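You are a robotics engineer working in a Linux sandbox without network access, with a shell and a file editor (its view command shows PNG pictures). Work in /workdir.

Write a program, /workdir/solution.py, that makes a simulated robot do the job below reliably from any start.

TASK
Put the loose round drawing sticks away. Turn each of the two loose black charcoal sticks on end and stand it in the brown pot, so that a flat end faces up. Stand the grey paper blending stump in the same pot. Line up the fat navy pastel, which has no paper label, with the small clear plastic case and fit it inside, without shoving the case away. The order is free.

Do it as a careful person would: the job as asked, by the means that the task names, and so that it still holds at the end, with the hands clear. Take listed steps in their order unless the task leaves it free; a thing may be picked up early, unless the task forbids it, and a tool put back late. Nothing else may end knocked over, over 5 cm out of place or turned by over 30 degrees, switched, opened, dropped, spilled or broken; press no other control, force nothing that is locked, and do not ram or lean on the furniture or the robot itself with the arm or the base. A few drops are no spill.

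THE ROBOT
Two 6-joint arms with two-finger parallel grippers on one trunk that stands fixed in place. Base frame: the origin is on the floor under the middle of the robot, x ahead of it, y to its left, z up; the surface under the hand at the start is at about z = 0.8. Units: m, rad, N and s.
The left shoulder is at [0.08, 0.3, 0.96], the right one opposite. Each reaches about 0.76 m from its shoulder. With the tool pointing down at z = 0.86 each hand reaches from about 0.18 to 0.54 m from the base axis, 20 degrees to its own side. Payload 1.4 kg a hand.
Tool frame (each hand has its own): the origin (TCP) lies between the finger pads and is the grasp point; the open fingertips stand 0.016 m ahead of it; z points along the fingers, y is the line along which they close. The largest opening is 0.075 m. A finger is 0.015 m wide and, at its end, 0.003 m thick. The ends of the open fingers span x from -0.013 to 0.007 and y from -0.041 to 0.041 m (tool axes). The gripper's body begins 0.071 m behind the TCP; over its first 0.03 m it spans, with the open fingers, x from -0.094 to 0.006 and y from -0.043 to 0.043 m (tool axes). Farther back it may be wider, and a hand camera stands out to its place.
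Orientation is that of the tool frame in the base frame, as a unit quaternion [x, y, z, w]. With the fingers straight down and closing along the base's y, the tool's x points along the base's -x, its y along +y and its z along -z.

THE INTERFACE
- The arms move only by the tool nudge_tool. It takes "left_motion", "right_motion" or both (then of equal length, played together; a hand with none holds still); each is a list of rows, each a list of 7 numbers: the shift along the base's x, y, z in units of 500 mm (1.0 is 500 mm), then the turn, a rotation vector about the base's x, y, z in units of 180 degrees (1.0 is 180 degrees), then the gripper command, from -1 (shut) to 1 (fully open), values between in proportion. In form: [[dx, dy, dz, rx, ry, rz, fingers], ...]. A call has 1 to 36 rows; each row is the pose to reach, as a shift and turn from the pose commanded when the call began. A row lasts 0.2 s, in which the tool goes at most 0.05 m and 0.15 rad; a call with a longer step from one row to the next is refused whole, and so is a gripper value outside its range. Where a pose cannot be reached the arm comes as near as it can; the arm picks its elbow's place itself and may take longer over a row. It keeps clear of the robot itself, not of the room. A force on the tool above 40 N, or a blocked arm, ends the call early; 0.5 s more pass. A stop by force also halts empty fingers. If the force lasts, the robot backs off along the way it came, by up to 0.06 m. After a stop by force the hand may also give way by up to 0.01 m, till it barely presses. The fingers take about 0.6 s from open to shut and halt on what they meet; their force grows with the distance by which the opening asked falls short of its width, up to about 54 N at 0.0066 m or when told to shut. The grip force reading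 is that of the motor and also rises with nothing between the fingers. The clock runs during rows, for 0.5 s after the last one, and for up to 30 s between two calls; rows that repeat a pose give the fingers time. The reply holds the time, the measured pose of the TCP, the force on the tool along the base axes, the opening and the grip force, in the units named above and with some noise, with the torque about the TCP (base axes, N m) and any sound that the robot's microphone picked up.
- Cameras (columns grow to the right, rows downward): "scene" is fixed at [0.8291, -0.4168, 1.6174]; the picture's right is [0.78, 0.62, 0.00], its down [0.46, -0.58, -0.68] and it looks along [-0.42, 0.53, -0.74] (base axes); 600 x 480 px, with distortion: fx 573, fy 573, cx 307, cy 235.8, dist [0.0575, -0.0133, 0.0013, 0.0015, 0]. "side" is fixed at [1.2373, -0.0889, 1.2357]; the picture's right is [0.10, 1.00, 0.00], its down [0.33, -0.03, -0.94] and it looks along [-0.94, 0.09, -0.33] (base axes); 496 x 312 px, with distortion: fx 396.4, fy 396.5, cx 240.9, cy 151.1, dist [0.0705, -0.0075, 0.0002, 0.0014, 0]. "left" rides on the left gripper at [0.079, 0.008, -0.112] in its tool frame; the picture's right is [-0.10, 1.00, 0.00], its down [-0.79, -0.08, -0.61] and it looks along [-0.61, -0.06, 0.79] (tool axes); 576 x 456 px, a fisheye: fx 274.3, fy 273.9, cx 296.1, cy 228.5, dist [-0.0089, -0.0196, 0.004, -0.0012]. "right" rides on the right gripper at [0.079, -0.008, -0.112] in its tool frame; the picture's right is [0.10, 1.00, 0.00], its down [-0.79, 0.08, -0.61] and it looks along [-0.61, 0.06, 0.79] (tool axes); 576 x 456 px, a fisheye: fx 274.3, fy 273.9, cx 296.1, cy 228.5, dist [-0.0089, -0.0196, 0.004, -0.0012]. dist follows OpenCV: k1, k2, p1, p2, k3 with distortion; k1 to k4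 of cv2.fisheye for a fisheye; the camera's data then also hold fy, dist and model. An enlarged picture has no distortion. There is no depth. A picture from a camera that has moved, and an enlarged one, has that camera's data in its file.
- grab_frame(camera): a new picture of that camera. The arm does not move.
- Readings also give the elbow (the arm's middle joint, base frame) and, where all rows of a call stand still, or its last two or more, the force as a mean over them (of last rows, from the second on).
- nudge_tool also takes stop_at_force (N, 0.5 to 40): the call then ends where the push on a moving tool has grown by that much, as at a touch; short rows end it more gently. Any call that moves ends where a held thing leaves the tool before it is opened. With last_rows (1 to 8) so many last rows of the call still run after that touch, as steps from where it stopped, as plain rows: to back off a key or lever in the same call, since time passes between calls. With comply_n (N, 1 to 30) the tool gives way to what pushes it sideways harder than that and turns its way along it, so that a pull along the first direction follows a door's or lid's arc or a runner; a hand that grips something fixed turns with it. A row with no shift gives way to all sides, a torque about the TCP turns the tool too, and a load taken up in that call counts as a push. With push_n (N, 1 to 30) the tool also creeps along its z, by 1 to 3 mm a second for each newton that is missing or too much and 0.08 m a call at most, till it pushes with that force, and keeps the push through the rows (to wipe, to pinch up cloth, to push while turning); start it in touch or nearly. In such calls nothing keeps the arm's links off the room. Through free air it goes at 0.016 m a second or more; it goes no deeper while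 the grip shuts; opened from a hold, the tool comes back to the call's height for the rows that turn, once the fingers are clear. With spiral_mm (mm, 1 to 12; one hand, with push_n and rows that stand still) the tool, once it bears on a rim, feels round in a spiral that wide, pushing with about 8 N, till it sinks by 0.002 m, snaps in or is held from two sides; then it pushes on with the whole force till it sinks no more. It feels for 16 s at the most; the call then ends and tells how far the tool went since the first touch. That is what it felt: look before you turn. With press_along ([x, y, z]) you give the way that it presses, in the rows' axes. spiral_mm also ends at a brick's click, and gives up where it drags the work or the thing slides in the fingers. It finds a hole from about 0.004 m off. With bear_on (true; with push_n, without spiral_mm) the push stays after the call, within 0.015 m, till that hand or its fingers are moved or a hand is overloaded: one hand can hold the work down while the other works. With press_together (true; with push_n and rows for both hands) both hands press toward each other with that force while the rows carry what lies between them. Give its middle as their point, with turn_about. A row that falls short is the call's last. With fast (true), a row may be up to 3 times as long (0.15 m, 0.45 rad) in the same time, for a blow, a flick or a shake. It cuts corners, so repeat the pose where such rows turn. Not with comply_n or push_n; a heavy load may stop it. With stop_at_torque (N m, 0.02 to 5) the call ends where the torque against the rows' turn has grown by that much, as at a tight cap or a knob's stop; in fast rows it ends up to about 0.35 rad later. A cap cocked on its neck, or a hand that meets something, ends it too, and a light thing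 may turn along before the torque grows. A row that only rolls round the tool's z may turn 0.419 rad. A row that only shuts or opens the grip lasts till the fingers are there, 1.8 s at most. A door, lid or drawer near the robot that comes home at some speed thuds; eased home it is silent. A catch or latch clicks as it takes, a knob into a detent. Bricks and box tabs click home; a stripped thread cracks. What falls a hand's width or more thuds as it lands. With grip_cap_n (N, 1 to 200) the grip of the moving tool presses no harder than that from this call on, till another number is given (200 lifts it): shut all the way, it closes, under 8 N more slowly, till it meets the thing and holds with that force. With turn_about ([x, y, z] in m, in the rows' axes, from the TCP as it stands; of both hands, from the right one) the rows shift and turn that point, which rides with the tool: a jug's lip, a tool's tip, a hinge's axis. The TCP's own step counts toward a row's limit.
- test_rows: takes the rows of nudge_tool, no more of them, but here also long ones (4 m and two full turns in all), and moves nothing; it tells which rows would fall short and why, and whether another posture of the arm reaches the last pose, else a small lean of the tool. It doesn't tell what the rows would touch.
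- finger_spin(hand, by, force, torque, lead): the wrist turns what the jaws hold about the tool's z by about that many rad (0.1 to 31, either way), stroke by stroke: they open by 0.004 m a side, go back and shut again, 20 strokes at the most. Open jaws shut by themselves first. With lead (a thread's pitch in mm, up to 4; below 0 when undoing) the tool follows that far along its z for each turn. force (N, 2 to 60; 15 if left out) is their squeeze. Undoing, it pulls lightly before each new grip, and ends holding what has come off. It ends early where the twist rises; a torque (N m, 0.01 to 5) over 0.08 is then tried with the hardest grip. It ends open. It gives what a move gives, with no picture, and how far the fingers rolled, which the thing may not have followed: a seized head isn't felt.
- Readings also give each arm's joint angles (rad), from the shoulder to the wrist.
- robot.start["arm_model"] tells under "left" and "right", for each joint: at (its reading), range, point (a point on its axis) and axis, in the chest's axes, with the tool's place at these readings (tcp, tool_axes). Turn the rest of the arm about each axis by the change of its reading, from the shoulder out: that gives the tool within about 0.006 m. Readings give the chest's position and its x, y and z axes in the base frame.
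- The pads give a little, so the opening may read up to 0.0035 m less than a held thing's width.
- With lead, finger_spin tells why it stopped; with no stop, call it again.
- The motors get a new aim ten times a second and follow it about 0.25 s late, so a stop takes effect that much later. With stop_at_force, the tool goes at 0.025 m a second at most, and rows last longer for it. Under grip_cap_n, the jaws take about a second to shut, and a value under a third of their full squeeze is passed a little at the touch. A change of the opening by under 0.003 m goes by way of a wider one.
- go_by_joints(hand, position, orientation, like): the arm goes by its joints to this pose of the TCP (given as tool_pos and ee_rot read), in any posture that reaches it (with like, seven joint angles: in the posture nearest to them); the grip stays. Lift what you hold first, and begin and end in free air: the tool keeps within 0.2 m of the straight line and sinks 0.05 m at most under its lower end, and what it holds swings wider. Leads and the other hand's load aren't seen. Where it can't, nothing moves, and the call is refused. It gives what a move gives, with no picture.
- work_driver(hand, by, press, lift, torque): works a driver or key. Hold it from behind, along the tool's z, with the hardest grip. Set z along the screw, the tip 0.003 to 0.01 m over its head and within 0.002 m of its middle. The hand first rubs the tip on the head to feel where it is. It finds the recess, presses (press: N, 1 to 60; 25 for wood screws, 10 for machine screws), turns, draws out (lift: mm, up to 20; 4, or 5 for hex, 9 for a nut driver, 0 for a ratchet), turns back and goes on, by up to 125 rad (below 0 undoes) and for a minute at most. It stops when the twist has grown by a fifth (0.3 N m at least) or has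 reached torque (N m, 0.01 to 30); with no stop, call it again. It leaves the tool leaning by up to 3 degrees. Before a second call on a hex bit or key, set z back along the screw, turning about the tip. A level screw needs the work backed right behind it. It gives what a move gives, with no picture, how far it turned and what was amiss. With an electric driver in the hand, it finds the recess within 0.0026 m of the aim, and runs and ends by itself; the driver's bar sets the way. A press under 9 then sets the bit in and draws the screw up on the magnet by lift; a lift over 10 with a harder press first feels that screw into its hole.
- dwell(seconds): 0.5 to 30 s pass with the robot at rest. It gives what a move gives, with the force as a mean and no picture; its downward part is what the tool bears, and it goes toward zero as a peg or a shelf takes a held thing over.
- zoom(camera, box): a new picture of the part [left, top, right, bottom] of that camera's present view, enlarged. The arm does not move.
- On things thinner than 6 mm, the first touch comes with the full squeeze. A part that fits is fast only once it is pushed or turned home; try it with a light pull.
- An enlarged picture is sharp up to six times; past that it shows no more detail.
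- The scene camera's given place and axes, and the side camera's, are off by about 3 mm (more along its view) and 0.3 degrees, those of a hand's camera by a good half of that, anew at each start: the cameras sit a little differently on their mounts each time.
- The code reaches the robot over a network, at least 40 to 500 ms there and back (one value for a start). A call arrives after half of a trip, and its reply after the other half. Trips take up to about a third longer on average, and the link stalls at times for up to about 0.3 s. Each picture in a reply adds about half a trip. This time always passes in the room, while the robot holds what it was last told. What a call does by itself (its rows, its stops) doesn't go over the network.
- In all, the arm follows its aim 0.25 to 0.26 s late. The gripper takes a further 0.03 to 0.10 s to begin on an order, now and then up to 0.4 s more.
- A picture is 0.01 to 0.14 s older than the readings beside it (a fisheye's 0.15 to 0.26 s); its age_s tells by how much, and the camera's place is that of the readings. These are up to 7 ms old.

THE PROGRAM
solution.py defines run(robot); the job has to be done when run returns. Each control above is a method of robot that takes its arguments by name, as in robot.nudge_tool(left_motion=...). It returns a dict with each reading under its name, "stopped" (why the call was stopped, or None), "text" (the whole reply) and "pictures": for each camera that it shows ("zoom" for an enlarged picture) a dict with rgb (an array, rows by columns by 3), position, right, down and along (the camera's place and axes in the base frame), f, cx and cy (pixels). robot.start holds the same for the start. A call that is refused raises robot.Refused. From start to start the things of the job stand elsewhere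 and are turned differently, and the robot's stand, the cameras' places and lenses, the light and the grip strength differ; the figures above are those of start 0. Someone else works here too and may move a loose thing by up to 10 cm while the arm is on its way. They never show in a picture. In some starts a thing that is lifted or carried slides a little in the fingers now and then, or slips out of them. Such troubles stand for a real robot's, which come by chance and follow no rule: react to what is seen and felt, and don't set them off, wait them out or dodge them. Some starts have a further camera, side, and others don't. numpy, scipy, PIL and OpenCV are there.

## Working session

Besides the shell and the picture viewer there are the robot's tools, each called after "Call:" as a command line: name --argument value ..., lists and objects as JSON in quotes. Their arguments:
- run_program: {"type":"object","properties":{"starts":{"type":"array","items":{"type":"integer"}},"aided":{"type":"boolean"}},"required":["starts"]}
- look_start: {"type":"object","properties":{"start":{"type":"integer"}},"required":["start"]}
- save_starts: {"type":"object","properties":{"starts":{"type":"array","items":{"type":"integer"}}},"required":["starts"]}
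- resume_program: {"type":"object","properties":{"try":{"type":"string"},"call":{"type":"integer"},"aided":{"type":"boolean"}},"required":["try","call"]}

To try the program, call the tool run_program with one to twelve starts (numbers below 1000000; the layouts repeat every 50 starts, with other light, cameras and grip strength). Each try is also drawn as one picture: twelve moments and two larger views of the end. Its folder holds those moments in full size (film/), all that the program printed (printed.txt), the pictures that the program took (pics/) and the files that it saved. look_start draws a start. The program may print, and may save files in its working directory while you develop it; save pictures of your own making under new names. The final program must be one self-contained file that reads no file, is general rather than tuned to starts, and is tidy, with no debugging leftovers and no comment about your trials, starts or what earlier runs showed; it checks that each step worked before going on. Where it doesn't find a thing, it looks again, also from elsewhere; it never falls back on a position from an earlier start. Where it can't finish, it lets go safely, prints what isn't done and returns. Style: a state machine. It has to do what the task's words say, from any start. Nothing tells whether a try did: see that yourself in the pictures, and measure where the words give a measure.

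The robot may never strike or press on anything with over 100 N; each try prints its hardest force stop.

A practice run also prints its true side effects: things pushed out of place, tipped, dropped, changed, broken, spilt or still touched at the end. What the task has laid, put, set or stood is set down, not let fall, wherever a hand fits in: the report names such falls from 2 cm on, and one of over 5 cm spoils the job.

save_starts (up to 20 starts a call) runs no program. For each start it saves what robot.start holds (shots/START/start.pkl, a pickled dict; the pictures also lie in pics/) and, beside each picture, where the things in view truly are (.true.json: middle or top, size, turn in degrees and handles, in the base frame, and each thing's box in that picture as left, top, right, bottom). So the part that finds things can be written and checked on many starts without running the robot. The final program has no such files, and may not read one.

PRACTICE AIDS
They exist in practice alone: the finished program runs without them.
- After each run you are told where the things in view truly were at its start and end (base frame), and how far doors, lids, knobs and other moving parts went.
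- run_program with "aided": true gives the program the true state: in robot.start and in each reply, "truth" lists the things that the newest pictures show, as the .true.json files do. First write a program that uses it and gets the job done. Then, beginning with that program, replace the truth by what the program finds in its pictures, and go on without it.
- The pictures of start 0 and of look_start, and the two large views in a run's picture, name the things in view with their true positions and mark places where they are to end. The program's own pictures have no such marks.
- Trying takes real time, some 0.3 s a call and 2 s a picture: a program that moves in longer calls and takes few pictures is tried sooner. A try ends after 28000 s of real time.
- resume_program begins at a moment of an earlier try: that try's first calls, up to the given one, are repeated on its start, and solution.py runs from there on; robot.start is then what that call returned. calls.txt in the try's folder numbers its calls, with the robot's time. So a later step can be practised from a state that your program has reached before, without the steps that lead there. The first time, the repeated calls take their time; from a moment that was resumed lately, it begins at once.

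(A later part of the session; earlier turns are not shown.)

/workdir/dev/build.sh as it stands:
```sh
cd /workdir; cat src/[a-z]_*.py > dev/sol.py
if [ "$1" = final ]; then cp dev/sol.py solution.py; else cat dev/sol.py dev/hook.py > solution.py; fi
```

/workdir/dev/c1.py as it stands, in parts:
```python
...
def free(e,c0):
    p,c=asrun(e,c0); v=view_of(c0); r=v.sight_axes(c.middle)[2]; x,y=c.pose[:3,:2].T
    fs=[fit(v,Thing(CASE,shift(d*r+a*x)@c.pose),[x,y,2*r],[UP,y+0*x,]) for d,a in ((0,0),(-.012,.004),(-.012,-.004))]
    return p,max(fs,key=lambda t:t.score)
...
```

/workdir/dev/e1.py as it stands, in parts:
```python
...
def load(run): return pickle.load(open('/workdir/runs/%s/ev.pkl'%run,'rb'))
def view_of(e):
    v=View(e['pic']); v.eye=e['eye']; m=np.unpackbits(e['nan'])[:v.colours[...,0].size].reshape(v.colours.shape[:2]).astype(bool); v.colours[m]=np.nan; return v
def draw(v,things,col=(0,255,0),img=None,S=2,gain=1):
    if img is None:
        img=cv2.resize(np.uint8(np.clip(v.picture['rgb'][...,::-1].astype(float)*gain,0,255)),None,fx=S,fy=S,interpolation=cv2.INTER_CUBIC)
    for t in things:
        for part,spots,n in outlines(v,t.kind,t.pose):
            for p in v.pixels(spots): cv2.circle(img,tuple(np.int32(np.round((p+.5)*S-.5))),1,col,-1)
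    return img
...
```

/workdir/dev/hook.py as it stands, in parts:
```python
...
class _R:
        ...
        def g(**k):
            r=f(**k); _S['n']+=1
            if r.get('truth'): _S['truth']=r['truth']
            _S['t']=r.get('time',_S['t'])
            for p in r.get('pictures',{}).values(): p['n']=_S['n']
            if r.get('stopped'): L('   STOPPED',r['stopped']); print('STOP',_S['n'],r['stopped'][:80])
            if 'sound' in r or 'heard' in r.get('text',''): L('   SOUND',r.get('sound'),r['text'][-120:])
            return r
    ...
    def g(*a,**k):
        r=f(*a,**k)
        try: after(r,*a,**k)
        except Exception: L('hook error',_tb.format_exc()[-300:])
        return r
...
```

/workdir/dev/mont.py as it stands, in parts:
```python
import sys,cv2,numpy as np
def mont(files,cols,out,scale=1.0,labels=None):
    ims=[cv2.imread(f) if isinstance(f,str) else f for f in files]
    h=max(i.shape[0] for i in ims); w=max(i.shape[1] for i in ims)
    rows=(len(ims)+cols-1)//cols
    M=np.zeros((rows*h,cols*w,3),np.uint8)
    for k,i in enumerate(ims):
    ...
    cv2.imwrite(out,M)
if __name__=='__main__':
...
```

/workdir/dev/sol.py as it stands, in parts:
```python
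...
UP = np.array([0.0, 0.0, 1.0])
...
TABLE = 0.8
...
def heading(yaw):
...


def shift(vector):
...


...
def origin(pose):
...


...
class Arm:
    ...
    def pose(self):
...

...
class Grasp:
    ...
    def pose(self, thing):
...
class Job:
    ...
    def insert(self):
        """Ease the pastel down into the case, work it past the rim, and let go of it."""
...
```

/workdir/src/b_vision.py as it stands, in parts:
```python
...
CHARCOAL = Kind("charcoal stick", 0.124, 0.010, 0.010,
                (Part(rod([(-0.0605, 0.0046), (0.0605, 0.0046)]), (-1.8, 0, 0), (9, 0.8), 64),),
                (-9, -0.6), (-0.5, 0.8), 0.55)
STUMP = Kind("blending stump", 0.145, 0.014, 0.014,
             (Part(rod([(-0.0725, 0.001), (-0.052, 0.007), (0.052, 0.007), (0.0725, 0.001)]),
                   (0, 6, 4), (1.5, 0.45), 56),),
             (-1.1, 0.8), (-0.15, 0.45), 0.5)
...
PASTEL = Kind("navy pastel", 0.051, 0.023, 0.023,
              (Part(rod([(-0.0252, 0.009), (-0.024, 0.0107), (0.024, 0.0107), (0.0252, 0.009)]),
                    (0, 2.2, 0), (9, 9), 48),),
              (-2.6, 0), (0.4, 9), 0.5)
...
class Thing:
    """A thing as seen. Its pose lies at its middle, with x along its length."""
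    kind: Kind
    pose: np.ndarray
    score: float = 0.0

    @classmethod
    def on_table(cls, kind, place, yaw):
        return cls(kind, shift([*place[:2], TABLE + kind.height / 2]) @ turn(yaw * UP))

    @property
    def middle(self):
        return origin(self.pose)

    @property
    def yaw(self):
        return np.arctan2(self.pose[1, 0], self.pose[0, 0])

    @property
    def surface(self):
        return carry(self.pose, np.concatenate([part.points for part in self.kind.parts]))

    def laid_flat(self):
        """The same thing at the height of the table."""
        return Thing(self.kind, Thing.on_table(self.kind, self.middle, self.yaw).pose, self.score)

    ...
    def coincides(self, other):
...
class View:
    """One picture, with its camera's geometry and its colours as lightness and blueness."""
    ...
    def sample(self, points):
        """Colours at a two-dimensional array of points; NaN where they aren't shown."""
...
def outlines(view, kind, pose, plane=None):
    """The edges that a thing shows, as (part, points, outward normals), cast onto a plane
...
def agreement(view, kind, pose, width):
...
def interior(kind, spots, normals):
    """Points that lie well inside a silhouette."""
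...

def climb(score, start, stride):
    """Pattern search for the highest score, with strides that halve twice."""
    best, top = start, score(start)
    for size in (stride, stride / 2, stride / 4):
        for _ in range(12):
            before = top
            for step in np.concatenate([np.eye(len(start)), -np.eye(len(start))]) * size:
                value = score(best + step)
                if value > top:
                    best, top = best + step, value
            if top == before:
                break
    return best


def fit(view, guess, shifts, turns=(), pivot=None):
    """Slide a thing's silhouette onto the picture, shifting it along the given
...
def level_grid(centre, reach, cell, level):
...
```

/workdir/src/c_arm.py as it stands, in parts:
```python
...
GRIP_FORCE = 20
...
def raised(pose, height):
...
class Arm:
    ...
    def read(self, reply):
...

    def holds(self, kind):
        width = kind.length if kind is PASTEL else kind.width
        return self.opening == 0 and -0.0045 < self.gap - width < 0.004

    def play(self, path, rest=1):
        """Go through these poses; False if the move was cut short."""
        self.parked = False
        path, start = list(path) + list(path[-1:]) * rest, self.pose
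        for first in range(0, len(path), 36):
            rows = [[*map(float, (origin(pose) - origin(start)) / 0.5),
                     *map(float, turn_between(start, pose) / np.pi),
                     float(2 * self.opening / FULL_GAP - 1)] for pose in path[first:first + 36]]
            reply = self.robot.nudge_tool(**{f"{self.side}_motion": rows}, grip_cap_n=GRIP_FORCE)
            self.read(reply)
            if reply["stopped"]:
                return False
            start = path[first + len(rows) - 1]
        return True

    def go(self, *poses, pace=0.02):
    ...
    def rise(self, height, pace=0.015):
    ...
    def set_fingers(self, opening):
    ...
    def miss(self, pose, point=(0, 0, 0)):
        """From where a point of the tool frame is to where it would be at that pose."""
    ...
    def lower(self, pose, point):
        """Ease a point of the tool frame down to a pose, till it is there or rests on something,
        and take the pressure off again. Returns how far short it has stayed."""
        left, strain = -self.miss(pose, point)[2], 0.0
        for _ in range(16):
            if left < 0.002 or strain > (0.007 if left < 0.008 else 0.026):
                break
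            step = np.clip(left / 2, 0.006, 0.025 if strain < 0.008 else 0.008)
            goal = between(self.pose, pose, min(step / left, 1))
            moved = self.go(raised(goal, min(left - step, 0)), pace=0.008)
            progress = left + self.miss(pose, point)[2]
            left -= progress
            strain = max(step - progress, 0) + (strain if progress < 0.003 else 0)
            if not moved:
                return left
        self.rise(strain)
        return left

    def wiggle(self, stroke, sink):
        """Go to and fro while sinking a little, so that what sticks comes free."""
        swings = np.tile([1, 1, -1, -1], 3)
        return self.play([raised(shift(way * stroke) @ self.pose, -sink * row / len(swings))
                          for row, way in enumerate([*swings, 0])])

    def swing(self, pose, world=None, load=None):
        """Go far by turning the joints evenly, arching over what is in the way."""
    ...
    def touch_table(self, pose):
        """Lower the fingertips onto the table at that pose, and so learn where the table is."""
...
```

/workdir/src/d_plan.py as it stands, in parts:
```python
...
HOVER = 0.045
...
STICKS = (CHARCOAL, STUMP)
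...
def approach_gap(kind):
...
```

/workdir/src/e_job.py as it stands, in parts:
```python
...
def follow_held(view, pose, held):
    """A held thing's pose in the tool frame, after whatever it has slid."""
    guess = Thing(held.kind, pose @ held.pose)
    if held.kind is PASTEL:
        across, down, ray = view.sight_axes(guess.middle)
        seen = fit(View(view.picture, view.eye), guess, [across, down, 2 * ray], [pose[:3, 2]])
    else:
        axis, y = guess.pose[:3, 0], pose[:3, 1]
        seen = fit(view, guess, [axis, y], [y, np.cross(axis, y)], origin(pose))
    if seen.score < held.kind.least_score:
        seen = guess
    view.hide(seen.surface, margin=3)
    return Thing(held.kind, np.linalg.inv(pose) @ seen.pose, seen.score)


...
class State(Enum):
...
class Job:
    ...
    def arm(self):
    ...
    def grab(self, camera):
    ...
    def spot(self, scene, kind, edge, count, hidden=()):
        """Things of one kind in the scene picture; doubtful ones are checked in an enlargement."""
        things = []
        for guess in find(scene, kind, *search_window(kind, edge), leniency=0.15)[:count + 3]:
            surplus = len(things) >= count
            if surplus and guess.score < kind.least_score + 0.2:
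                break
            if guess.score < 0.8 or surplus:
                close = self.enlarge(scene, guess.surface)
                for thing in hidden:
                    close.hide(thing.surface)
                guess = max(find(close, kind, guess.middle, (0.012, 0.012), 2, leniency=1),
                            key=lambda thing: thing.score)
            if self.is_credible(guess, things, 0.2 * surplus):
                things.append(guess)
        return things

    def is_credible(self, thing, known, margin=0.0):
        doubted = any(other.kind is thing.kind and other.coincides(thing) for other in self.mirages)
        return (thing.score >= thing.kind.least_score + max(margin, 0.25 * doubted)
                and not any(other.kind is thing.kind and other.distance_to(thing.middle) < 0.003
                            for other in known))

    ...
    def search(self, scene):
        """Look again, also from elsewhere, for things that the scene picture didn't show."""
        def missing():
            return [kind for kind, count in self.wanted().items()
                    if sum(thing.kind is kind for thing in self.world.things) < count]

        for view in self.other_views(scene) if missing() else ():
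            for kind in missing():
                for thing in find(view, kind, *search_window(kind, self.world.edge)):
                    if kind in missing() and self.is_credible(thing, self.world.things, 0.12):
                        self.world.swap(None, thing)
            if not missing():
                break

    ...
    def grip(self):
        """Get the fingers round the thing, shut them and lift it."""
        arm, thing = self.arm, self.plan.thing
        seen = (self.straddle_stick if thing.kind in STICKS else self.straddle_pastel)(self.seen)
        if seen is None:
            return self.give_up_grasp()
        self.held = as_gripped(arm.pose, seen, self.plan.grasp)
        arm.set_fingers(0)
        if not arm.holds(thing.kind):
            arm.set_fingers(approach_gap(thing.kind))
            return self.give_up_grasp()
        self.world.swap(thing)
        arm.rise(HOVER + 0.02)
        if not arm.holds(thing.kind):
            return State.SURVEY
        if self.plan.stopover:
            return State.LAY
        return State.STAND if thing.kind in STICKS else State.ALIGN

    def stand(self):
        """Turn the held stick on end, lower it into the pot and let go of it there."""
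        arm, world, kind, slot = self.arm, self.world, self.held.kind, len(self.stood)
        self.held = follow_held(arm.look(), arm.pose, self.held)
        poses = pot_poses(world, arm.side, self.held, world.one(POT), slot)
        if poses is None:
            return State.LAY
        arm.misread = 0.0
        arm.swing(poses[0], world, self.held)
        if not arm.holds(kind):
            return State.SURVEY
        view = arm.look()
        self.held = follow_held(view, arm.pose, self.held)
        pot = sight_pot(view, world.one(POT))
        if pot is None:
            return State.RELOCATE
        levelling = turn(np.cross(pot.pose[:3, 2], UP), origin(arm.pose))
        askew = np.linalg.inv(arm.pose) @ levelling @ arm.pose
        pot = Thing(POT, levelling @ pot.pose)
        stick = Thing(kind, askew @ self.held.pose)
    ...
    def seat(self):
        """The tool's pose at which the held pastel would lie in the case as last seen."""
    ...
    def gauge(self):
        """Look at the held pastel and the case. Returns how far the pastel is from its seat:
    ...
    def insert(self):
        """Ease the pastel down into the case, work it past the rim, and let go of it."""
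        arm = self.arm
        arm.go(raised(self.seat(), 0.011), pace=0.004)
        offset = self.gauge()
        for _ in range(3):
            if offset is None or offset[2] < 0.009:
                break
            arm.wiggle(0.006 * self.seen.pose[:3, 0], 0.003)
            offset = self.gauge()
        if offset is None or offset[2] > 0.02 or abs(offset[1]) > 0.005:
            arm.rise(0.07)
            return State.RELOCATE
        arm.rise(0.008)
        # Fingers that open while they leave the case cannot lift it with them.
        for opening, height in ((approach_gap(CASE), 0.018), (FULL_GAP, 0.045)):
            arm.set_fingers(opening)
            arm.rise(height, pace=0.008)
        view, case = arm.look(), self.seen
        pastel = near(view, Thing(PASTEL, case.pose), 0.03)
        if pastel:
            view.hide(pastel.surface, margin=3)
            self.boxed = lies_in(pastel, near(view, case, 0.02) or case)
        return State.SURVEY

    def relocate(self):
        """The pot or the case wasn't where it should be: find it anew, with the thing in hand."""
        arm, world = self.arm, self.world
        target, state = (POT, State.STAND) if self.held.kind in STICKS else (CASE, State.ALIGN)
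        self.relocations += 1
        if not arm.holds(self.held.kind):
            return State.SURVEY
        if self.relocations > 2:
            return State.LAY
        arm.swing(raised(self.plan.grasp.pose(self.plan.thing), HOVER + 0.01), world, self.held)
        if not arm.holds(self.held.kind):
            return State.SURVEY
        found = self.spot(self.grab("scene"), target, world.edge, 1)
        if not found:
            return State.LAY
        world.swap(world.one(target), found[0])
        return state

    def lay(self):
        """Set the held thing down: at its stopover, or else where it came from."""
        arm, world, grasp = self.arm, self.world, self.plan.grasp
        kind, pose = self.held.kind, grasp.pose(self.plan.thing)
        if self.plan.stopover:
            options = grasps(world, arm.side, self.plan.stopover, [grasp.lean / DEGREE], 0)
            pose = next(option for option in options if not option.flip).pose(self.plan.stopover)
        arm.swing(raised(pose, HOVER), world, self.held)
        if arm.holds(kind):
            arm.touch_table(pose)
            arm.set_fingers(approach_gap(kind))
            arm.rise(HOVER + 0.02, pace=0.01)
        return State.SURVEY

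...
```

```bash
cd /workdir && for s in 1 4 5 7 10 14 18 21; do echo "== $s $(grep -A12 '^INSERT' runs/012_start$s/log.txt | grep 'held #' | head -1 | cut -c1-110) $(grep 'plan na' runs/012_start$s/log.txt | tail -1)"; done; python3 dev/e1.py 012_start1 88 94 && cp /tmp/e.png /tmp/e1.png; python3 - <<'E'
import json
d=json.load(open('/workdir/shots/1/pics/000_scene.true.json'))
for t in d['things']:
    if t['name'] in('clear pastel case','fat pastel'): print(t)
E
```

```text
== 1   held #88 -1.9,-0.9,10.2 -> -1.5,-0.9,10.4 b0->-0 s0.74  true-in-tool -2,-2,4 wt1  T[na 454,-234,831 y-8 t14]   plan na 376,9,812 y63 s0.69 right b0 r0 cost 0.0 
== 4   held #125 1.5,3.8,8.6 -> 1.3,3.5,8.4 b-0->0 s0.95  true-in-tool -4,0,10 wt0  T[na 362,-196,830 y-161 t9]   plan na 402,-18,812 y117 s0.84 right b0 r0 cost 0.0 
== 5   held #109 -4.0,0.6,10.6 -> -3.9,0.9,10.0 b0->-0 s0.84  true-in-tool -9,-5,14 wt0  T[na 386,-51,828 y55 t10]   plan na 252,-175,812 y99 s0.83 right b0 r0 cost 0.0 
== 7   held #131 -5.2,0.4,7.4 -> -5.0,0.4,7.5 b0->0 s0.75  true-in-tool -8,0,7 wt0  T[na 460,-246,830 y-27 t15]   plan na 471,-73,812 y45 s0.85 right b0 r0 cost 0.0 
== 10   held #95 0.2,-0.9,9.1 -> -0.3,-0.6,9.4 b0->0 s0.88  true-in-tool -3,0,9 wt0  T[na 379,-193,827 y-137 t8]   plan na 349,-90,812 y158 s0.95 right b0 r0 cost 0.0 
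== 14   held #57 0.4,1.5,14.8 -> -0.3,1.6,14.9 b0->0 s0.76  true-in-tool 6,1,12 wt0  T[na 452,-252,832 y-34 t23]   plan na 468,-135,812 y171 s0.95 right b0 r0 cost 0.1 
== 18   held #149 -1.3,-0.6,14.2 -> -1.0,-0.4,13.2 b-0->-0 s0.89  true-in-tool 12,1,17 wt6  T[na 537,14,831 y-175 t1   plan na 392,-62,812 y38 s0.88 left b-10 r0 cost 4.5 
== 21   held #65 -0.9,-0.8,6.0 -> -0.6,-0.9,5.0 b-0->-0 s0.72  true-in-tool -3,-1,10 wt1  T[na 484,-271,830 y-32 t10   plan na 447,-160,812 y97 s0.86 right b0 r0 cost 0.0 
{'name': 'fat pastel', 'centre': [0.377, 0.007, 0.811], 'size': [0.051, 0.023, 0.023], 'yaw': 63.0, 'tilt': 0, 'foot_top_z': [0.8, 0.823], 'box': [318, 225, 342, 246]}
{'name': 'clear pastel case', 'centre': [0.455, -0.234, 0.813], 'size': [0.112, 0.032, 0.027], 'yaw': 172.0, 'tilt': 0, 'foot_top_z': [0.8, 0.827], 'box': [196, 218, 232, 266]}
```

View /tmp/e1.png

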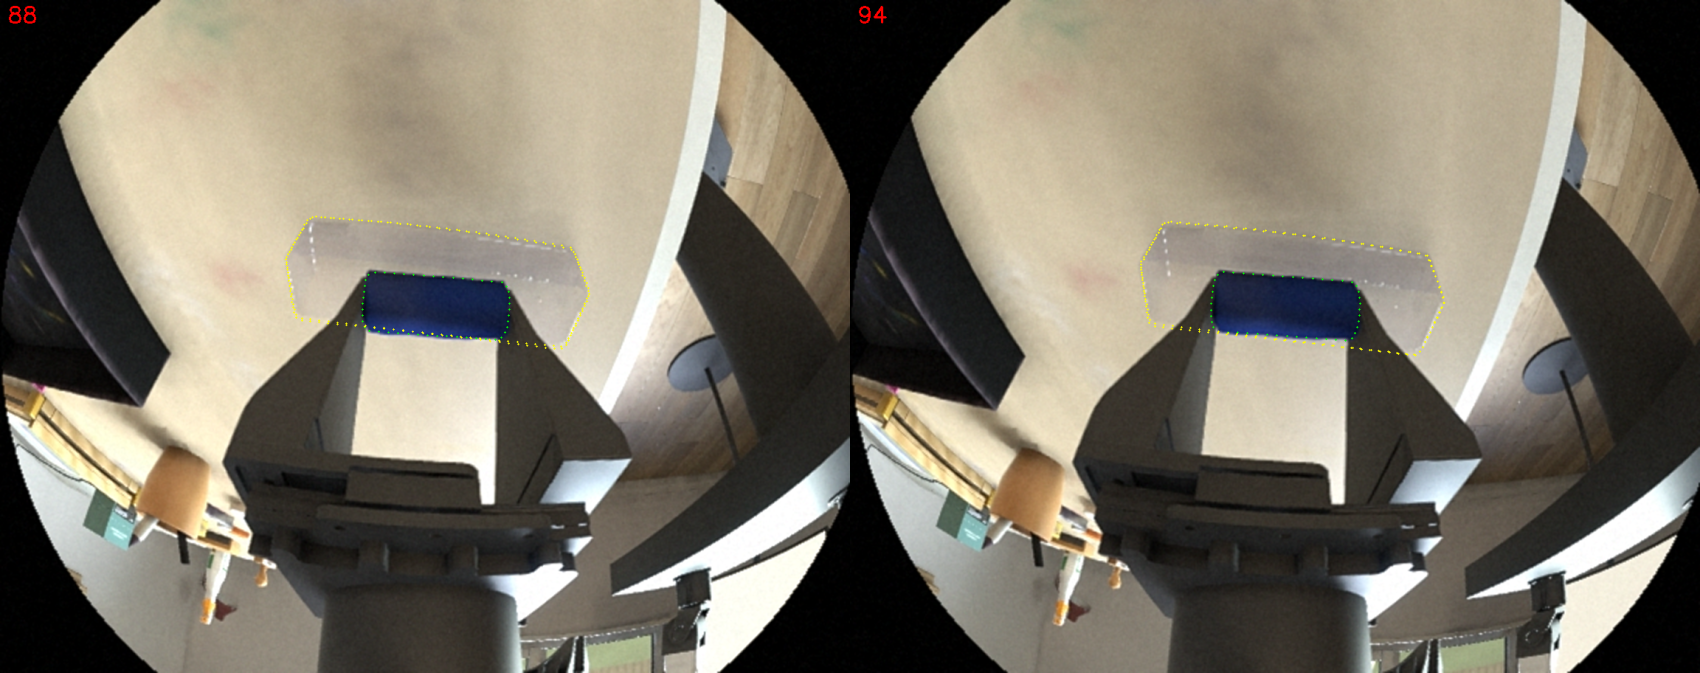

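```bash
cd /workdir && grep -B7 -A3 'left 85' runs/012_start14/log.txt | cut -c1-200; sed -n '/^ *9[0-9] \|^ *10[0-9] /p' runs/012_start14/calls.txt | head -3 | cut -c1-200; grep -h 'held #' runs/012_*/log.txt runs/010_*/log.txt | grep -v 'T\[na' | awk '{print $3,$4,$5,$6,$7,$9}' | awk '{split($1,a,",");split($3,b,","); d=sqrt((a[1]-b[1])^2+(a[2]-b[2])^2+(a[3]-b[3])^2); if (d>4.5 || $5=="s0.00") print d,$0}'
```

```text
  fingers #155 0 gap 8.8 at 478,22,816  =>  T[ch 470,63,805 y-76 t122 f798] T[po 735,-16,842 y10 t0]
STAND #156 t=338
  held #157 43.3,0.0,28.1 -> 46.4,0.5,30.0 b19->20 s0.81  true-in-tool 35,4,26 wt2  T[ch 457,60,835 y-75 t119 f827]
  swing #158 r True to 625,-2,1022 miss -2.0,-0.7,-1.1 gap8.8
  held #159 46.4,0.5,30.0 -> 45.9,2.0,29.4 b20->20 s0.76  true-in-tool 52,-2,29 wt74  T[ch 622,-5,964 y15 t102 f903]
  pot #159 po 737,-11,859 y0 s0.73 d 1,4,16 tilt [-3.5  1.9]  T[po 735,-16,842 y10 t0]
  go #160 miss -1.2,-2.1,8.3  T[ch 727,-11,958 y-100 t91 f896] T[po 735,-16,842 y10 t0]
  lower #163 left 85.4  T[ch 730,-11,978 y-108 t91 f915] T[po 735,-16,842 y10 t0]
  go #164 miss -33.3,11.9,10.1  T[ch 659,-13,999 y15 t97 f937] T[po 735,-16,842 y10 t0]
RELOCATE #164 t=356
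  swing #165 r True to 478,12,872 miss -1.2,0.6,0.5 gap8.8
90 196.6 s nudge_tool
91 198.1 s nudge_tool
92 199.3 s nudge_tool
0 48.7,1.0,27.4 -> 48.7,1.0,27.4 b17->17 s0.00 50,3,26
0 39.5,0.0,24.8 -> 39.5,0.0,24.8 b19->19 s0.00 26,1,21
0 40.8,0.0,28.3 -> 40.8,0.0,28.3 b22->22 s0.00 32,-1,27
0 42.9,0.0,21.9 -> 42.9,-0.0,21.9 b13->13 s0.00 41,6,21
5.90085 42.9,-0.0,21.9 -> 43.0,-0.0,27.8 b13->21 s0.71 52,2,29
5.09902 43.6,0.0,28.4 -> 48.4,-1.4,29.4 b18->18 s0.81 39,-1,25
0 38.3,0.0,24.1 -> 38.3,0.0,24.1 b19->19 s0.00 31,-4,23
0 38.3,0.0,24.1 -> 38.3,-0.0,24.1 b19->19 s0.00 48,-4,28
0 40.9,0.0,27.6 -> 40.9,0.0,27.6 b22->22 s0.00 39,2,27
0 35.7,2.2,25.2 -> 35.7,2.2,25.2 b22->22 s0.00 26,-3,10
0 39.8,-0.5,27.5 -> 39.8,-0.5,27.5 b19->19 s0.00 47,1,31
0 37.7,0.0,27.2 -> 37.7,0.0,27.2 b23->23 s0.00 34,-1,26
4.72652 40.9,0.0,29.9 -> 44.6,-2.4,31.6 b16->17 s0.80 52,8,29
0 40.9,0.0,23.7 -> 40.9,0.0,23.7 b18->18 s0.00 42,-2,26
0 41.4,-1.2,25.6 -> 41.4,-1.2,25.6 b20->20 s0.00 38,-5,21
5.14393 47.1,0.0,28.6 -> 46.5,0.3,33.7 b18->23 s0.80 43,1,29
0 41.2,0.0,24.5 -> 41.2,0.0,24.5 b19->19 s0.00 41,4,26
0 41.2,0.0,24.5 -> 41.2,0.0,24.5 b19->19 s0.00 43,3,26
0 41.2,0.0,24.5 -> 41.2,0.0,24.5 b19->19 s0.00 44,3,26
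```

```bash
cd /workdir && cat > dev/h1.py <<'E'
import sys,glob; sys.path.insert(0,'/workdir/dev')
from e1 import *
for a in sys.argv[1:]:
  for run in sorted(glob.glob('/workdir/runs/%s*'%a)):
    o=''
    for e in load(run.split('/')[-1]):
        if e['tag']=='held' and e['exp'][0]==STUMP.name:
            v=view_of(e); pose=e['tool']; g=Thing(STUMP,pose@e['exp'][1]); axis,y=g.pose[:3,0],pose[:3,1]
            s=fit(v,g,[axis,y],[y,np.cross(axis,y)],origin(pose))
            sil=outlines(v,STUMP,s.pose); _,spots,n=sil[0]
            ins=v.sample(interior(STUMP,spots,n)); ar=v.sample(spots+n*np.array([.004,.008])[:,None,None])
            o+=' | s%.2f a%.2f in%d ar%d/%d d%s'%(s.score,agreement(v,STUMP,s.pose,0.001),np.isfinite(ins[...,0]).sum(),(ar[...,0]>v.dim).sum(),np.isfinite(ar[...,0]).sum(),np.round((s.middle-g.middle)@pose[:3,:3]*1e3).astype(int))
    print(run.split('/')[-1],o)
E
python3 dev/h1.py 012 010
```

```text
012_start1  | s0.57 a0.68 in100 ar74/75 d[0 2 3] | s0.68 a0.68 in94 ar78/78 d[0 0 2]
012_start10  | s0.65 a0.68 in101 ar74/74 d[ 0 -1 -2] | s0.67 a0.67 in106 ar68/74 d[-1  2 -2]
012_start14  | s0.46 a0.67 in98 ar77/78 d[-2  2 -2] | s0.74 a0.74 in109 ar76/78 d[ 2  0 -1]
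012_start18  | s0.35 a0.70 in108 ar78/78 d[-1  1 -1] | s0.68 a0.68 in108 ar69/76 d[-4 -1  2]
012_start21  | s0.52 a0.71 in106 ar70/76 d[-1 -1 -2] | s0.73 a0.73 in108 ar74/76 d[ 0  0 -1]
012_start4  | s0.38 a0.66 in109 ar73/73 d[ 1 -1  1] | s0.71 a0.71 in110 ar69/76 d[0 0 6]
012_start5  | s0.40 a0.69 in108 ar74/74 d[0 0 0] | s0.33 a0.66 in105 ar71/73 d[-1  1 -1]
012_start7  | s0.35 a0.70 in109 ar77/77 d[2 1 5] | s0.74 a0.74 in106 ar75/77 d[ 0  0 -1]
010_start0  | s0.70 a0.70 in107 ar76/76 d[ 1  1 -1] | s0.60 a0.61 in98 ar67/77 d[0 2 1] | s0.39 a0.65 in108 ar75/75 d[ 1 -2  1]
010_start1 
010_start2  | s0.47 a0.71 in100 ar76/76 d[ 3 -1  0] | s0.63 a0.63 in106 ar67/75 d[3 0 0] | s0.65 a0.65 in107 ar75/75 d[0 0 0]
010_start3  | s0.41 a0.67 in98 ar76/76 d[-1  2  0] | s0.67 a0.67 in109 ar73/78 d[ 1 -1  3] | s0.51 a0.71 in106 ar76/76 d[0 2 0] | s0.61 a0.61 in103 ar74/77 d[ 0 -3 -1] | s0.39 a0.63 in107 ar71/77 d[1 1 3]
010_start4  | s0.38 a0.68 in100 ar76/76 d[1 2 2] | s0.41 a0.60 in92 ar68/76 d[-2  3 -1] | s0.37 a0.61 in95 ar67/74 d[-3  2 -2]
010_start5 
```

```bash
cd /workdir && cat > /tmp/z.py <<'E'
import sys,glob; sys.path.insert(0,'/workdir/dev')
from e1 import *
for run in ('012_start7','012_start1','012_start18'):
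    o=''
    for e in load(run):
        if e['tag']=='scene': sc=view_of(e)
        if e['tag']=='zoom':
            z=view_of(e); g=level_grid(e['at'][:2],(0.05,0.05),0.002,TABLE)
            o+=' %.2f/%.2f'%(np.nanmedian(z.sample(g)[...,0]-sc.sample(g)[...,0]),z.dim-sc.dim)
    print(run,o)
E
python3 /tmp/z.py; grep -h 'spot' runs/012_*/log.txt | awk -F'|' '/spot ch/{print NF}' | sort | uniq -c
```

```text
012_start7  -0.00/-0.16 0.01/-0.09 -0.05/-0.22 0.02/-0.15 0.03/-0.07 -0.03/-0.20 0.02/-0.14 0.02/-0.11 -0.03/-0.20 0.02/-0.15 0.02/-0.12 -0.03/-0.21 0.02/-0.15 0.02/-0.11 0.03/-0.11 -0.03/-0.20 0.02/-0.15 0.02/-0.11 -0.03/-0.22 0.02/-0.15 0.02/-0.11 -0.03/-0.20 -0.03/-0.20 0.02/-0.15 0.03/-0.09 -0.02/-0.20 -0.02/-0.20 0.01/-0.15 -0.10/-0.26 -0.03/-0.20 -0.03/-0.20 0.01/-0.15 -0.03/-0.20 -0.03/-0.20
012_start1  0.09/-0.06 0.09/0.06 0.08/-0.07 0.07/-0.19 0.09/-0.05 0.09/-0.05 0.10/0.07 0.09/-0.06 0.09/-0.17 0.09/-0.05 0.09/-0.05 0.09/-0.06 0.09/-0.17 0.09/-0.05 0.09/-0.05 0.09/-0.17 0.09/-0.05 0.09/-0.05 0.09/-0.17 0.09/-0.05 0.09/-0.05 0.09/-0.17
012_start18  -0.01/-0.12 0.01/-0.11 0.00/-0.20 -0.01/-0.17 -0.01/-0.11 0.02/-0.08 0.01/-0.20 -0.00/-0.16 -0.01/-0.11 0.01/-0.19 -0.00/-0.14 -0.01/-0.11 0.01/-0.20 -0.00/-0.14 -0.01/-0.11 0.01/-0.17 0.00/-0.14 -0.01/-0.11 0.01/-0.18 -0.00/-0.14 -0.01/-0.11 -0.01/-0.11 0.01/-0.16 -0.00/-0.14 -0.01/-0.11 -0.01/-0.11 0.00/-0.14 0.00/-0.14
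     45 1
      8 2
```

```bash
cd /workdir && grep -n -e 'spot ch' -e 'plan ' -e 'None' -e 'edge' runs/012_start7/log.txt | cut -c1-150 | head -40
```

```text
5:  spot ch ch 555,78,805 y120 s0.94 | ch 438,260,805 y138 s0.94
9:  edge 0.300 stood 0 boxed False things 6
11:  plan ch 438,260,805 y138 s0.94 left b14 r-9 cost 2.2 
32:  spot ch ch 555,78,805 y120 s0.94
36:  edge 0.300 stood 1 boxed False things 5
38:  plan bl 353,50,807 y102 s0.90 left b14 r-9 cost 1.9 
41:  near #34 None d   T[bl 396,-23,807 y99 t115 f798]
45:  spot ch ch 555,78,805 y120 s0.94
49:  edge 0.300 stood 1 boxed False things 5
51:  plan ch 555,78,805 y120 s0.94 left b-10 r-15 cost 9.9 via ch 490,90,805 y90 s0.00
68:  spot ch ch 493,97,805 y89 s0.95
72:  edge 0.300 stood 1 boxed False things 5
74:  plan ch 493,97,805 y89 s0.95 left b22 r0 cost 0.0 
95:  spot ch 
99:  edge 0.300 stood 2 boxed False things 4
101:  plan na 430,-9,812 y-177 s0.90 right b10 r12 cost 12.5 via na 465,-90,812 y-135 s0.00
118:  spot ch 
122:  edge 0.300 stood 2 boxed False things 4
124:  plan na 471,-73,812 y45 s0.85 right b0 r0 cost 0.0 
179:  spot ch 
183:  edge 0.300 stood 2 boxed True things 4
185:  plan bl 387,-15,807 y99 s0.90 right b5 r0 cost 4.5 via bl 390,-0,807 y-105 s0.00
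202:  spot ch 
206:  edge 0.300 stood 2 boxed True things 4
208:  plan bl 394,12,807 y76 s0.70 left b22 r0 cost 0.0 
229:  spot ch ch 569,-491,805 y90 s0.84
233:  edge 0.300 stood 3 boxed True things 4
235:  plan ch 569,-491,805 y90 s0.84 right b10 r6 cost 6.9 via ch 390,-120,805 y-120 s0.00
238:  near #200 None d   T[ch 749,109,864 y95 t109 f804]
242:  spot ch 
246:  edge 0.300 stood 3 boxed True things 3
```

```bash
cd /workdir && cat > /tmp/z.py <<'E'
import sys,glob; sys.path.insert(0,'/workdir/dev')
from e1 import *
def ring(view,thing):
    _, spots, normals = outlines(view, thing.kind, thing.pose)[0]
    a=view.sample(spots + normals * np.array([0.008, 0.014])[:, None, None])[...,0]
    return (a>view.dim).mean(),(a>view.dim+0.3).mean(),np.isfinite(a).mean()
ev=load('012_start7'); sc=[e for e in ev if e['tag']=='scene']
for e in sc[-2:]: print(ring(view_of(e),Thing.on_table(CHARCOAL,(0.569,-0.491),np.pi/2)))
z=[e for e in ev if e['tag']=='zoom' and e['at'][1]<-0.4]
for e in z[-2:]: print('zoom',e['at'],ring(view_of(e),Thing.on_table(CHARCOAL,(0.569,-0.491),np.pi/2)))
import json
R=[]
for s in range(50):
    st=pickle.load(open('/workdir/shots/%d/start.pkl'%s,'rb')); v=View(st['pictures']['scene'])
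    for t in json.load(open('/workdir/shots/%d/pics/000_scene.true.json'%s))['things']:
        k={'charcoal stick':CHARCOAL,'paper blending stump':STUMP,'fat pastel':PASTEL}.get(t['name'])
        if k: R.append((*np.round(ring(v,Thing.on_table(k,t['centre'],np.radians(t['yaw']))),2),s,k.name[:2],t['centre'][:2]))
R.sort(); 
for r in R[:12]: print(*r)
c=np.array([r[-1] for r in R]); print(c.min(0),c.max(0))
E
python3 /tmp/z.py
```

```text
(np.float64(0.875), np.float64(0.7890625), np.float64(1.0))
(np.float64(0.875), np.float64(0.7890625), np.float64(1.0))
zoom [ 0.56793212 -0.47804047  0.805     ] (np.float64(0.890625), np.float64(0.84375), np.float64(1.0))
0.84 0.62 1.0 40 bl [0.335, 0.209]
0.84 0.72 1.0 1 na [0.377, 0.007]
0.85 0.85 1.0 47 na [0.284, 0.064]
0.86 0.7 1.0 35 na [0.469, -0.105]
0.88 0.7 1.0 42 na [0.438, -0.194]
0.88 0.71 1.0 11 bl [0.386, 0.302]
0.89 0.62 1.0 19 na [0.441, -0.206]
0.91 0.78 1.0 29 na [0.359, 0.047]
0.94 0.83 1.0 46 na [0.383, -0.229]
0.94 0.94 1.0 33 bl [0.419, 0.297]
0.96 0.86 1.0 0 na [0.473, 0.034]
0.96 0.89 1.0 13 bl [0.265, 0.25]
[ 0.26  -0.252] [0.6   0.302]
```

```bash
cd /workdir && cat > /tmp/z.py <<'E'
import sys,glob; sys.path.insert(0,'/workdir/dev')
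from e1 import *
ev=load('012_start7'); sc=[e for e in ev if e['tag']=='scene'][-2]
z=[e for e in ev if e['tag']=='zoom' and e['at'][1]<-0.4][-1]
t=Thing.on_table(CHARCOAL,(0.569,-0.491),np.pi/2)
mont([draw(view_of(e),[t],S=1,gain=1.6) for e in (sc,z)],2,'/tmp/m.png',1.2,['scene','zoom'])
E
python3 /tmp/z.py
```

```text
(no output)
```

View /tmp/m.png

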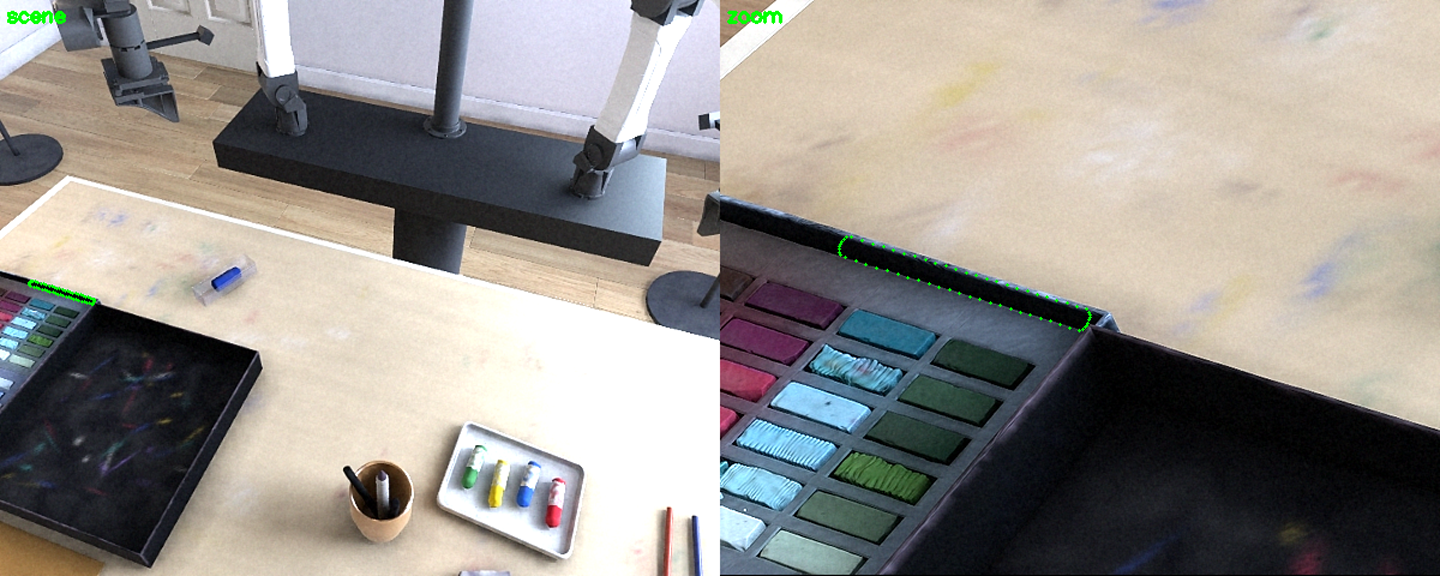

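```bash
cd /workdir && cat > /tmp/z.py <<'E'
import sys,glob; sys.path.insert(0,'/workdir/dev')
from e1 import *
def ring(view,thing):
    _, spots, normals = outlines(view, thing.kind, thing.pose)[0]
    a=view.sample(spots + normals * np.array([0.008, 0.014])[:, None, None]).reshape(-1,2)
    a=a[np.isfinite(a[:,0])]
    top=np.median(a[a[:,0]>=np.median(a[:,0])],0)
    return [(np.abs(a-top)<lim).all(-1).mean() for lim in ((0.8,0.2),(0.6,0.15))]
ev=load('012_start7'); sc=[e for e in ev if e['tag']=='scene']
for e in sc[-2:]: print(ring(view_of(e),Thing.on_table(CHARCOAL,(0.569,-0.491),np.pi/2)))
import json
R=[]
for s in range(50):
    st=pickle.load(open('/workdir/shots/%d/start.pkl'%s,'rb')); v=View(st['pictures']['scene'])
    for t in json.load(open('/workdir/shots/%d/pics/000_scene.true.json'%s))['things']:
        k={'charcoal stick':CHARCOAL,'paper blending stump':STUMP,'fat pastel':PASTEL}.get(t['name'])
        if k: R.append((*np.round(ring(v,Thing.on_table(k,t['centre'],np.radians(t['yaw']))),2),s,k.name[:2],t['centre'][:2]))
R.sort(); 
for r in R[:12]: print(*r)
E
python3 /tmp/z.py
```

```text
[np.float64(0.4765625), np.float64(0.453125)]
[np.float64(0.4765625), np.float64(0.4453125)]
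0.69 0.66 35 na [0.469, -0.105]
0.71 0.71 11 bl [0.386, 0.302]
0.72 0.66 43 bl [0.431, 0.187]
0.73 0.73 29 na [0.359, 0.047]
0.74 0.64 1 na [0.377, 0.007]
0.75 0.66 42 na [0.438, -0.194]
0.79 0.62 40 bl [0.335, 0.209]
0.79 0.76 13 bl [0.265, 0.25]
0.8 0.62 42 bl [0.305, -0.029]
0.81 0.49 8 bl [0.366, 0.225]
0.81 0.76 46 na [0.383, -0.229]
0.82 0.71 42 ch [0.462, 0.021]
```

```bash
cd /workdir && python3 - <<'E'
import re
def sub(f,a,b,n=1):
    s=open(f).read(); assert s.count(a)>=1,(f,a); assert n==0 or s.count(a)==n,(f,a,s.count(a)); open(f,'w').write(s.replace(a,b))
V,A,P,J='src/b_vision.py','src/c_arm.py','src/d_plan.py','src/e_job.py'
sub(V,'''def climb(score''','''def lies_free(view, thing):
    """Is there the same ground on all sides of a thing, unlike at the edge of a tray?"""
    _, spots, normals = outlines(view, thing.kind, thing.pose)[0]
    ring = view.sample(spots + normals * np.array([0.008, 0.014])[:, None, None])
    ring = ring[np.isfinite(ring[..., 0])]
    if len(ring) < len(spots) / 2:
        return False
    ground = np.median(ring[ring[:, 0] >= np.median(ring[:, 0])], 0)
    return (np.abs(ring - ground) < (0.8, 0.2)).all(-1).mean() > 0.56


def climb(score''')
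sub(J,'''    if seen.score < held.kind.least_score:
        seen = guess
''','''    if agreement(view, held.kind, seen.pose, 0.001) < 0.5:
        seen = guess
''')
sub(J,'''        seen = fit(View(view.picture, view.eye), guess, [across, down, 2 * ray], [pose[:3, 2]])
    else:
        axis, y = guess.pose[:3, 0], pose[:3, 1]
        seen = fit(view, guess, [axis, y], [y, np.cross(axis, y)], origin(pose))
    if agreement(view, held.kind, seen.pose, 0.001) < 0.5:
        seen = guess
''','''        seen = fit(View(view.picture, view.eye), guess, [across, down, 2 * ray], [pose[:3, 2]])
    else:
        axis, y = guess.pose[:3, 0], pose[:3, 1]
        seen = fit(view, guess, [axis, y], [y, np.cross(axis, y)], origin(pose))
        seen.score = agreement(view, held.kind, seen.pose, 0.001)
    if seen.score < held.kind.least_score:
        seen = guess
''')
sub(J,'self.is_credible(guess, things, 0.2 * surplus)','self.is_credible(scene, guess, things, 0.2 * surplus)')
sub(J,'''    def is_credible(self, thing, known, margin=0.0):
        doubted = any(other.kind is thing.kind and other.coincides(thing) for other in self.mirages)
        return (thing.score >= thing.kind.least_score + max(margin, 0.25 * doubted)
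''','''    def is_credible(self, view, thing, known, margin):
        doubted = any(other.kind is thing.kind and other.coincides(thing) for other in self.mirages)
        return (thing.score >= thing.kind.least_score + max(margin, 0.25 * doubted)
                and (thing.kind not in STICKS or lies_free(view, thing))
''')
sub(J,'self.is_credible(thing, self.world.things, 0.12)','self.is_credible(view, thing, self.world.things, 0.12)')
sub(A,'''        """Go to and fro while sinking a little, so that what sticks comes free."""
        swings = np.tile([1, 1, -1, -1], 3)
        return self.play([raised(shift(way * stroke) @ self.pose, -sink * row / len(swings))
                          for row, way in enumerate([*swings, 0])])
''','''        """Go to and fro, and less far sideways, while sinking: what sticks then comes free."""
        parts = np.linspace(0, 1, 25)[1:, None]
        self.play(shift(np.sin(6 * np.pi * parts) * stroke
                        + np.sin(4 * np.pi * parts) * np.cross(UP, stroke) * 0.45
                        - parts * sink * UP) @ self.pose)
''')
sub(A,'else 0.026)','else 0.032)')
sub(A,'''            reply = self.robot.nudge_tool(**{f"{self.side}_motion": rows}, grip_cap_n=GRIP_FORCE)
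''','''            try:
                reply = self.robot.nudge_tool(**{f"{self.side}_motion": rows},
                                              grip_cap_n=GRIP_FORCE)
            except self.robot.Refused:
                return False
''')
sub(A,'''    def holds(self, kind):
        width = kind.length if kind is PASTEL else kind.width
        return self.opening == 0 and -0.0045 < self.gap - width < 0.004
''','''    @property
    def laden(self):
        return self.opening == 0 and self.gap > 0.004

    def holds(self, kind):
        width = kind.length if kind is PASTEL else kind.width
        return self.laden and -0.0045 < self.gap - width < 0.004
''')
sub(J,'''        arm.go(raised(self.seat(), 0.011), pace=0.004)
        offset = self.gauge()
        for _ in range(3):
            if offset is None or offset[2] < 0.009:
                break
            arm.wiggle(0.006 * self.seen.pose[:3, 0], 0.003)
            offset = self.gauge()
''','''        aim = raised(self.seat(), 0.009)
        arm.go(aim, pace=0.004)
        offset = self.gauge()
        for stroke in (0.008, 0.011, 0.014):
            if offset is None or offset[2] < 0.0095:
                break
            arm.wiggle(stroke * heading(self.seen.yaw), 0.002)
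            aim = raised(aim, -0.002)
            offset = self.gauge()
''')
sub(J,'''        arm.rise(0.008)
''','''        arm.rise(0.003 + max(-arm.miss(aim)[2], 0))
''')
# lost things go through LAY
sub(J,'''        if not arm.holds(thing.kind):
            return State.SURVEY
        if self.plan.stopover:
            return State.LAY
''','''        if self.plan.stopover or not arm.holds(thing.kind):
            return State.LAY
''')
sub(J,'''        if not arm.holds(kind):
            return State.SURVEY
''','''        if not arm.holds(kind):
            return State.LAY
''',2)
sub(J,'''        if not arm.holds(self.held.kind):
            return State.SURVEY
        if self.relocations > 2:
            return State.LAY
''','''        if self.relocations > 2 or not arm.holds(self.held.kind):
            return State.LAY
''')
sub(J,'''        if not arm.holds(self.held.kind):
            return State.SURVEY
        found = self.spot(self.grab("scene"), target, world.edge, 1)
        if not found:
''','''        found = self.spot(self.grab("scene"), target, world.edge, 1)
        if not found or not arm.holds(self.held.kind):
''')
sub(J,'''        """Set the held thing down: at its stopover, or else where it came from."""''',
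'''        """Set down what is still in the hand: at its stopover, or else where it came from."""''')
sub(J,'''        arm.swing(raised(pose, HOVER), world, self.held)
        if arm.holds(kind):
            arm.touch_table(pose)
            arm.set_fingers(approach_gap(kind))
''','''        if arm.laden:
            arm.swing(raised(pose, HOVER), world, self.held)
        if arm.laden:
            arm.touch_table(pose)
            arm.set_fingers(max(approach_gap(kind), arm.gap + 0.02))
''')
E
sh dev/build.sh; python3 -c "import sys; sys.path.insert(0,'dev'); import sol"
```

```text
(no output)
```

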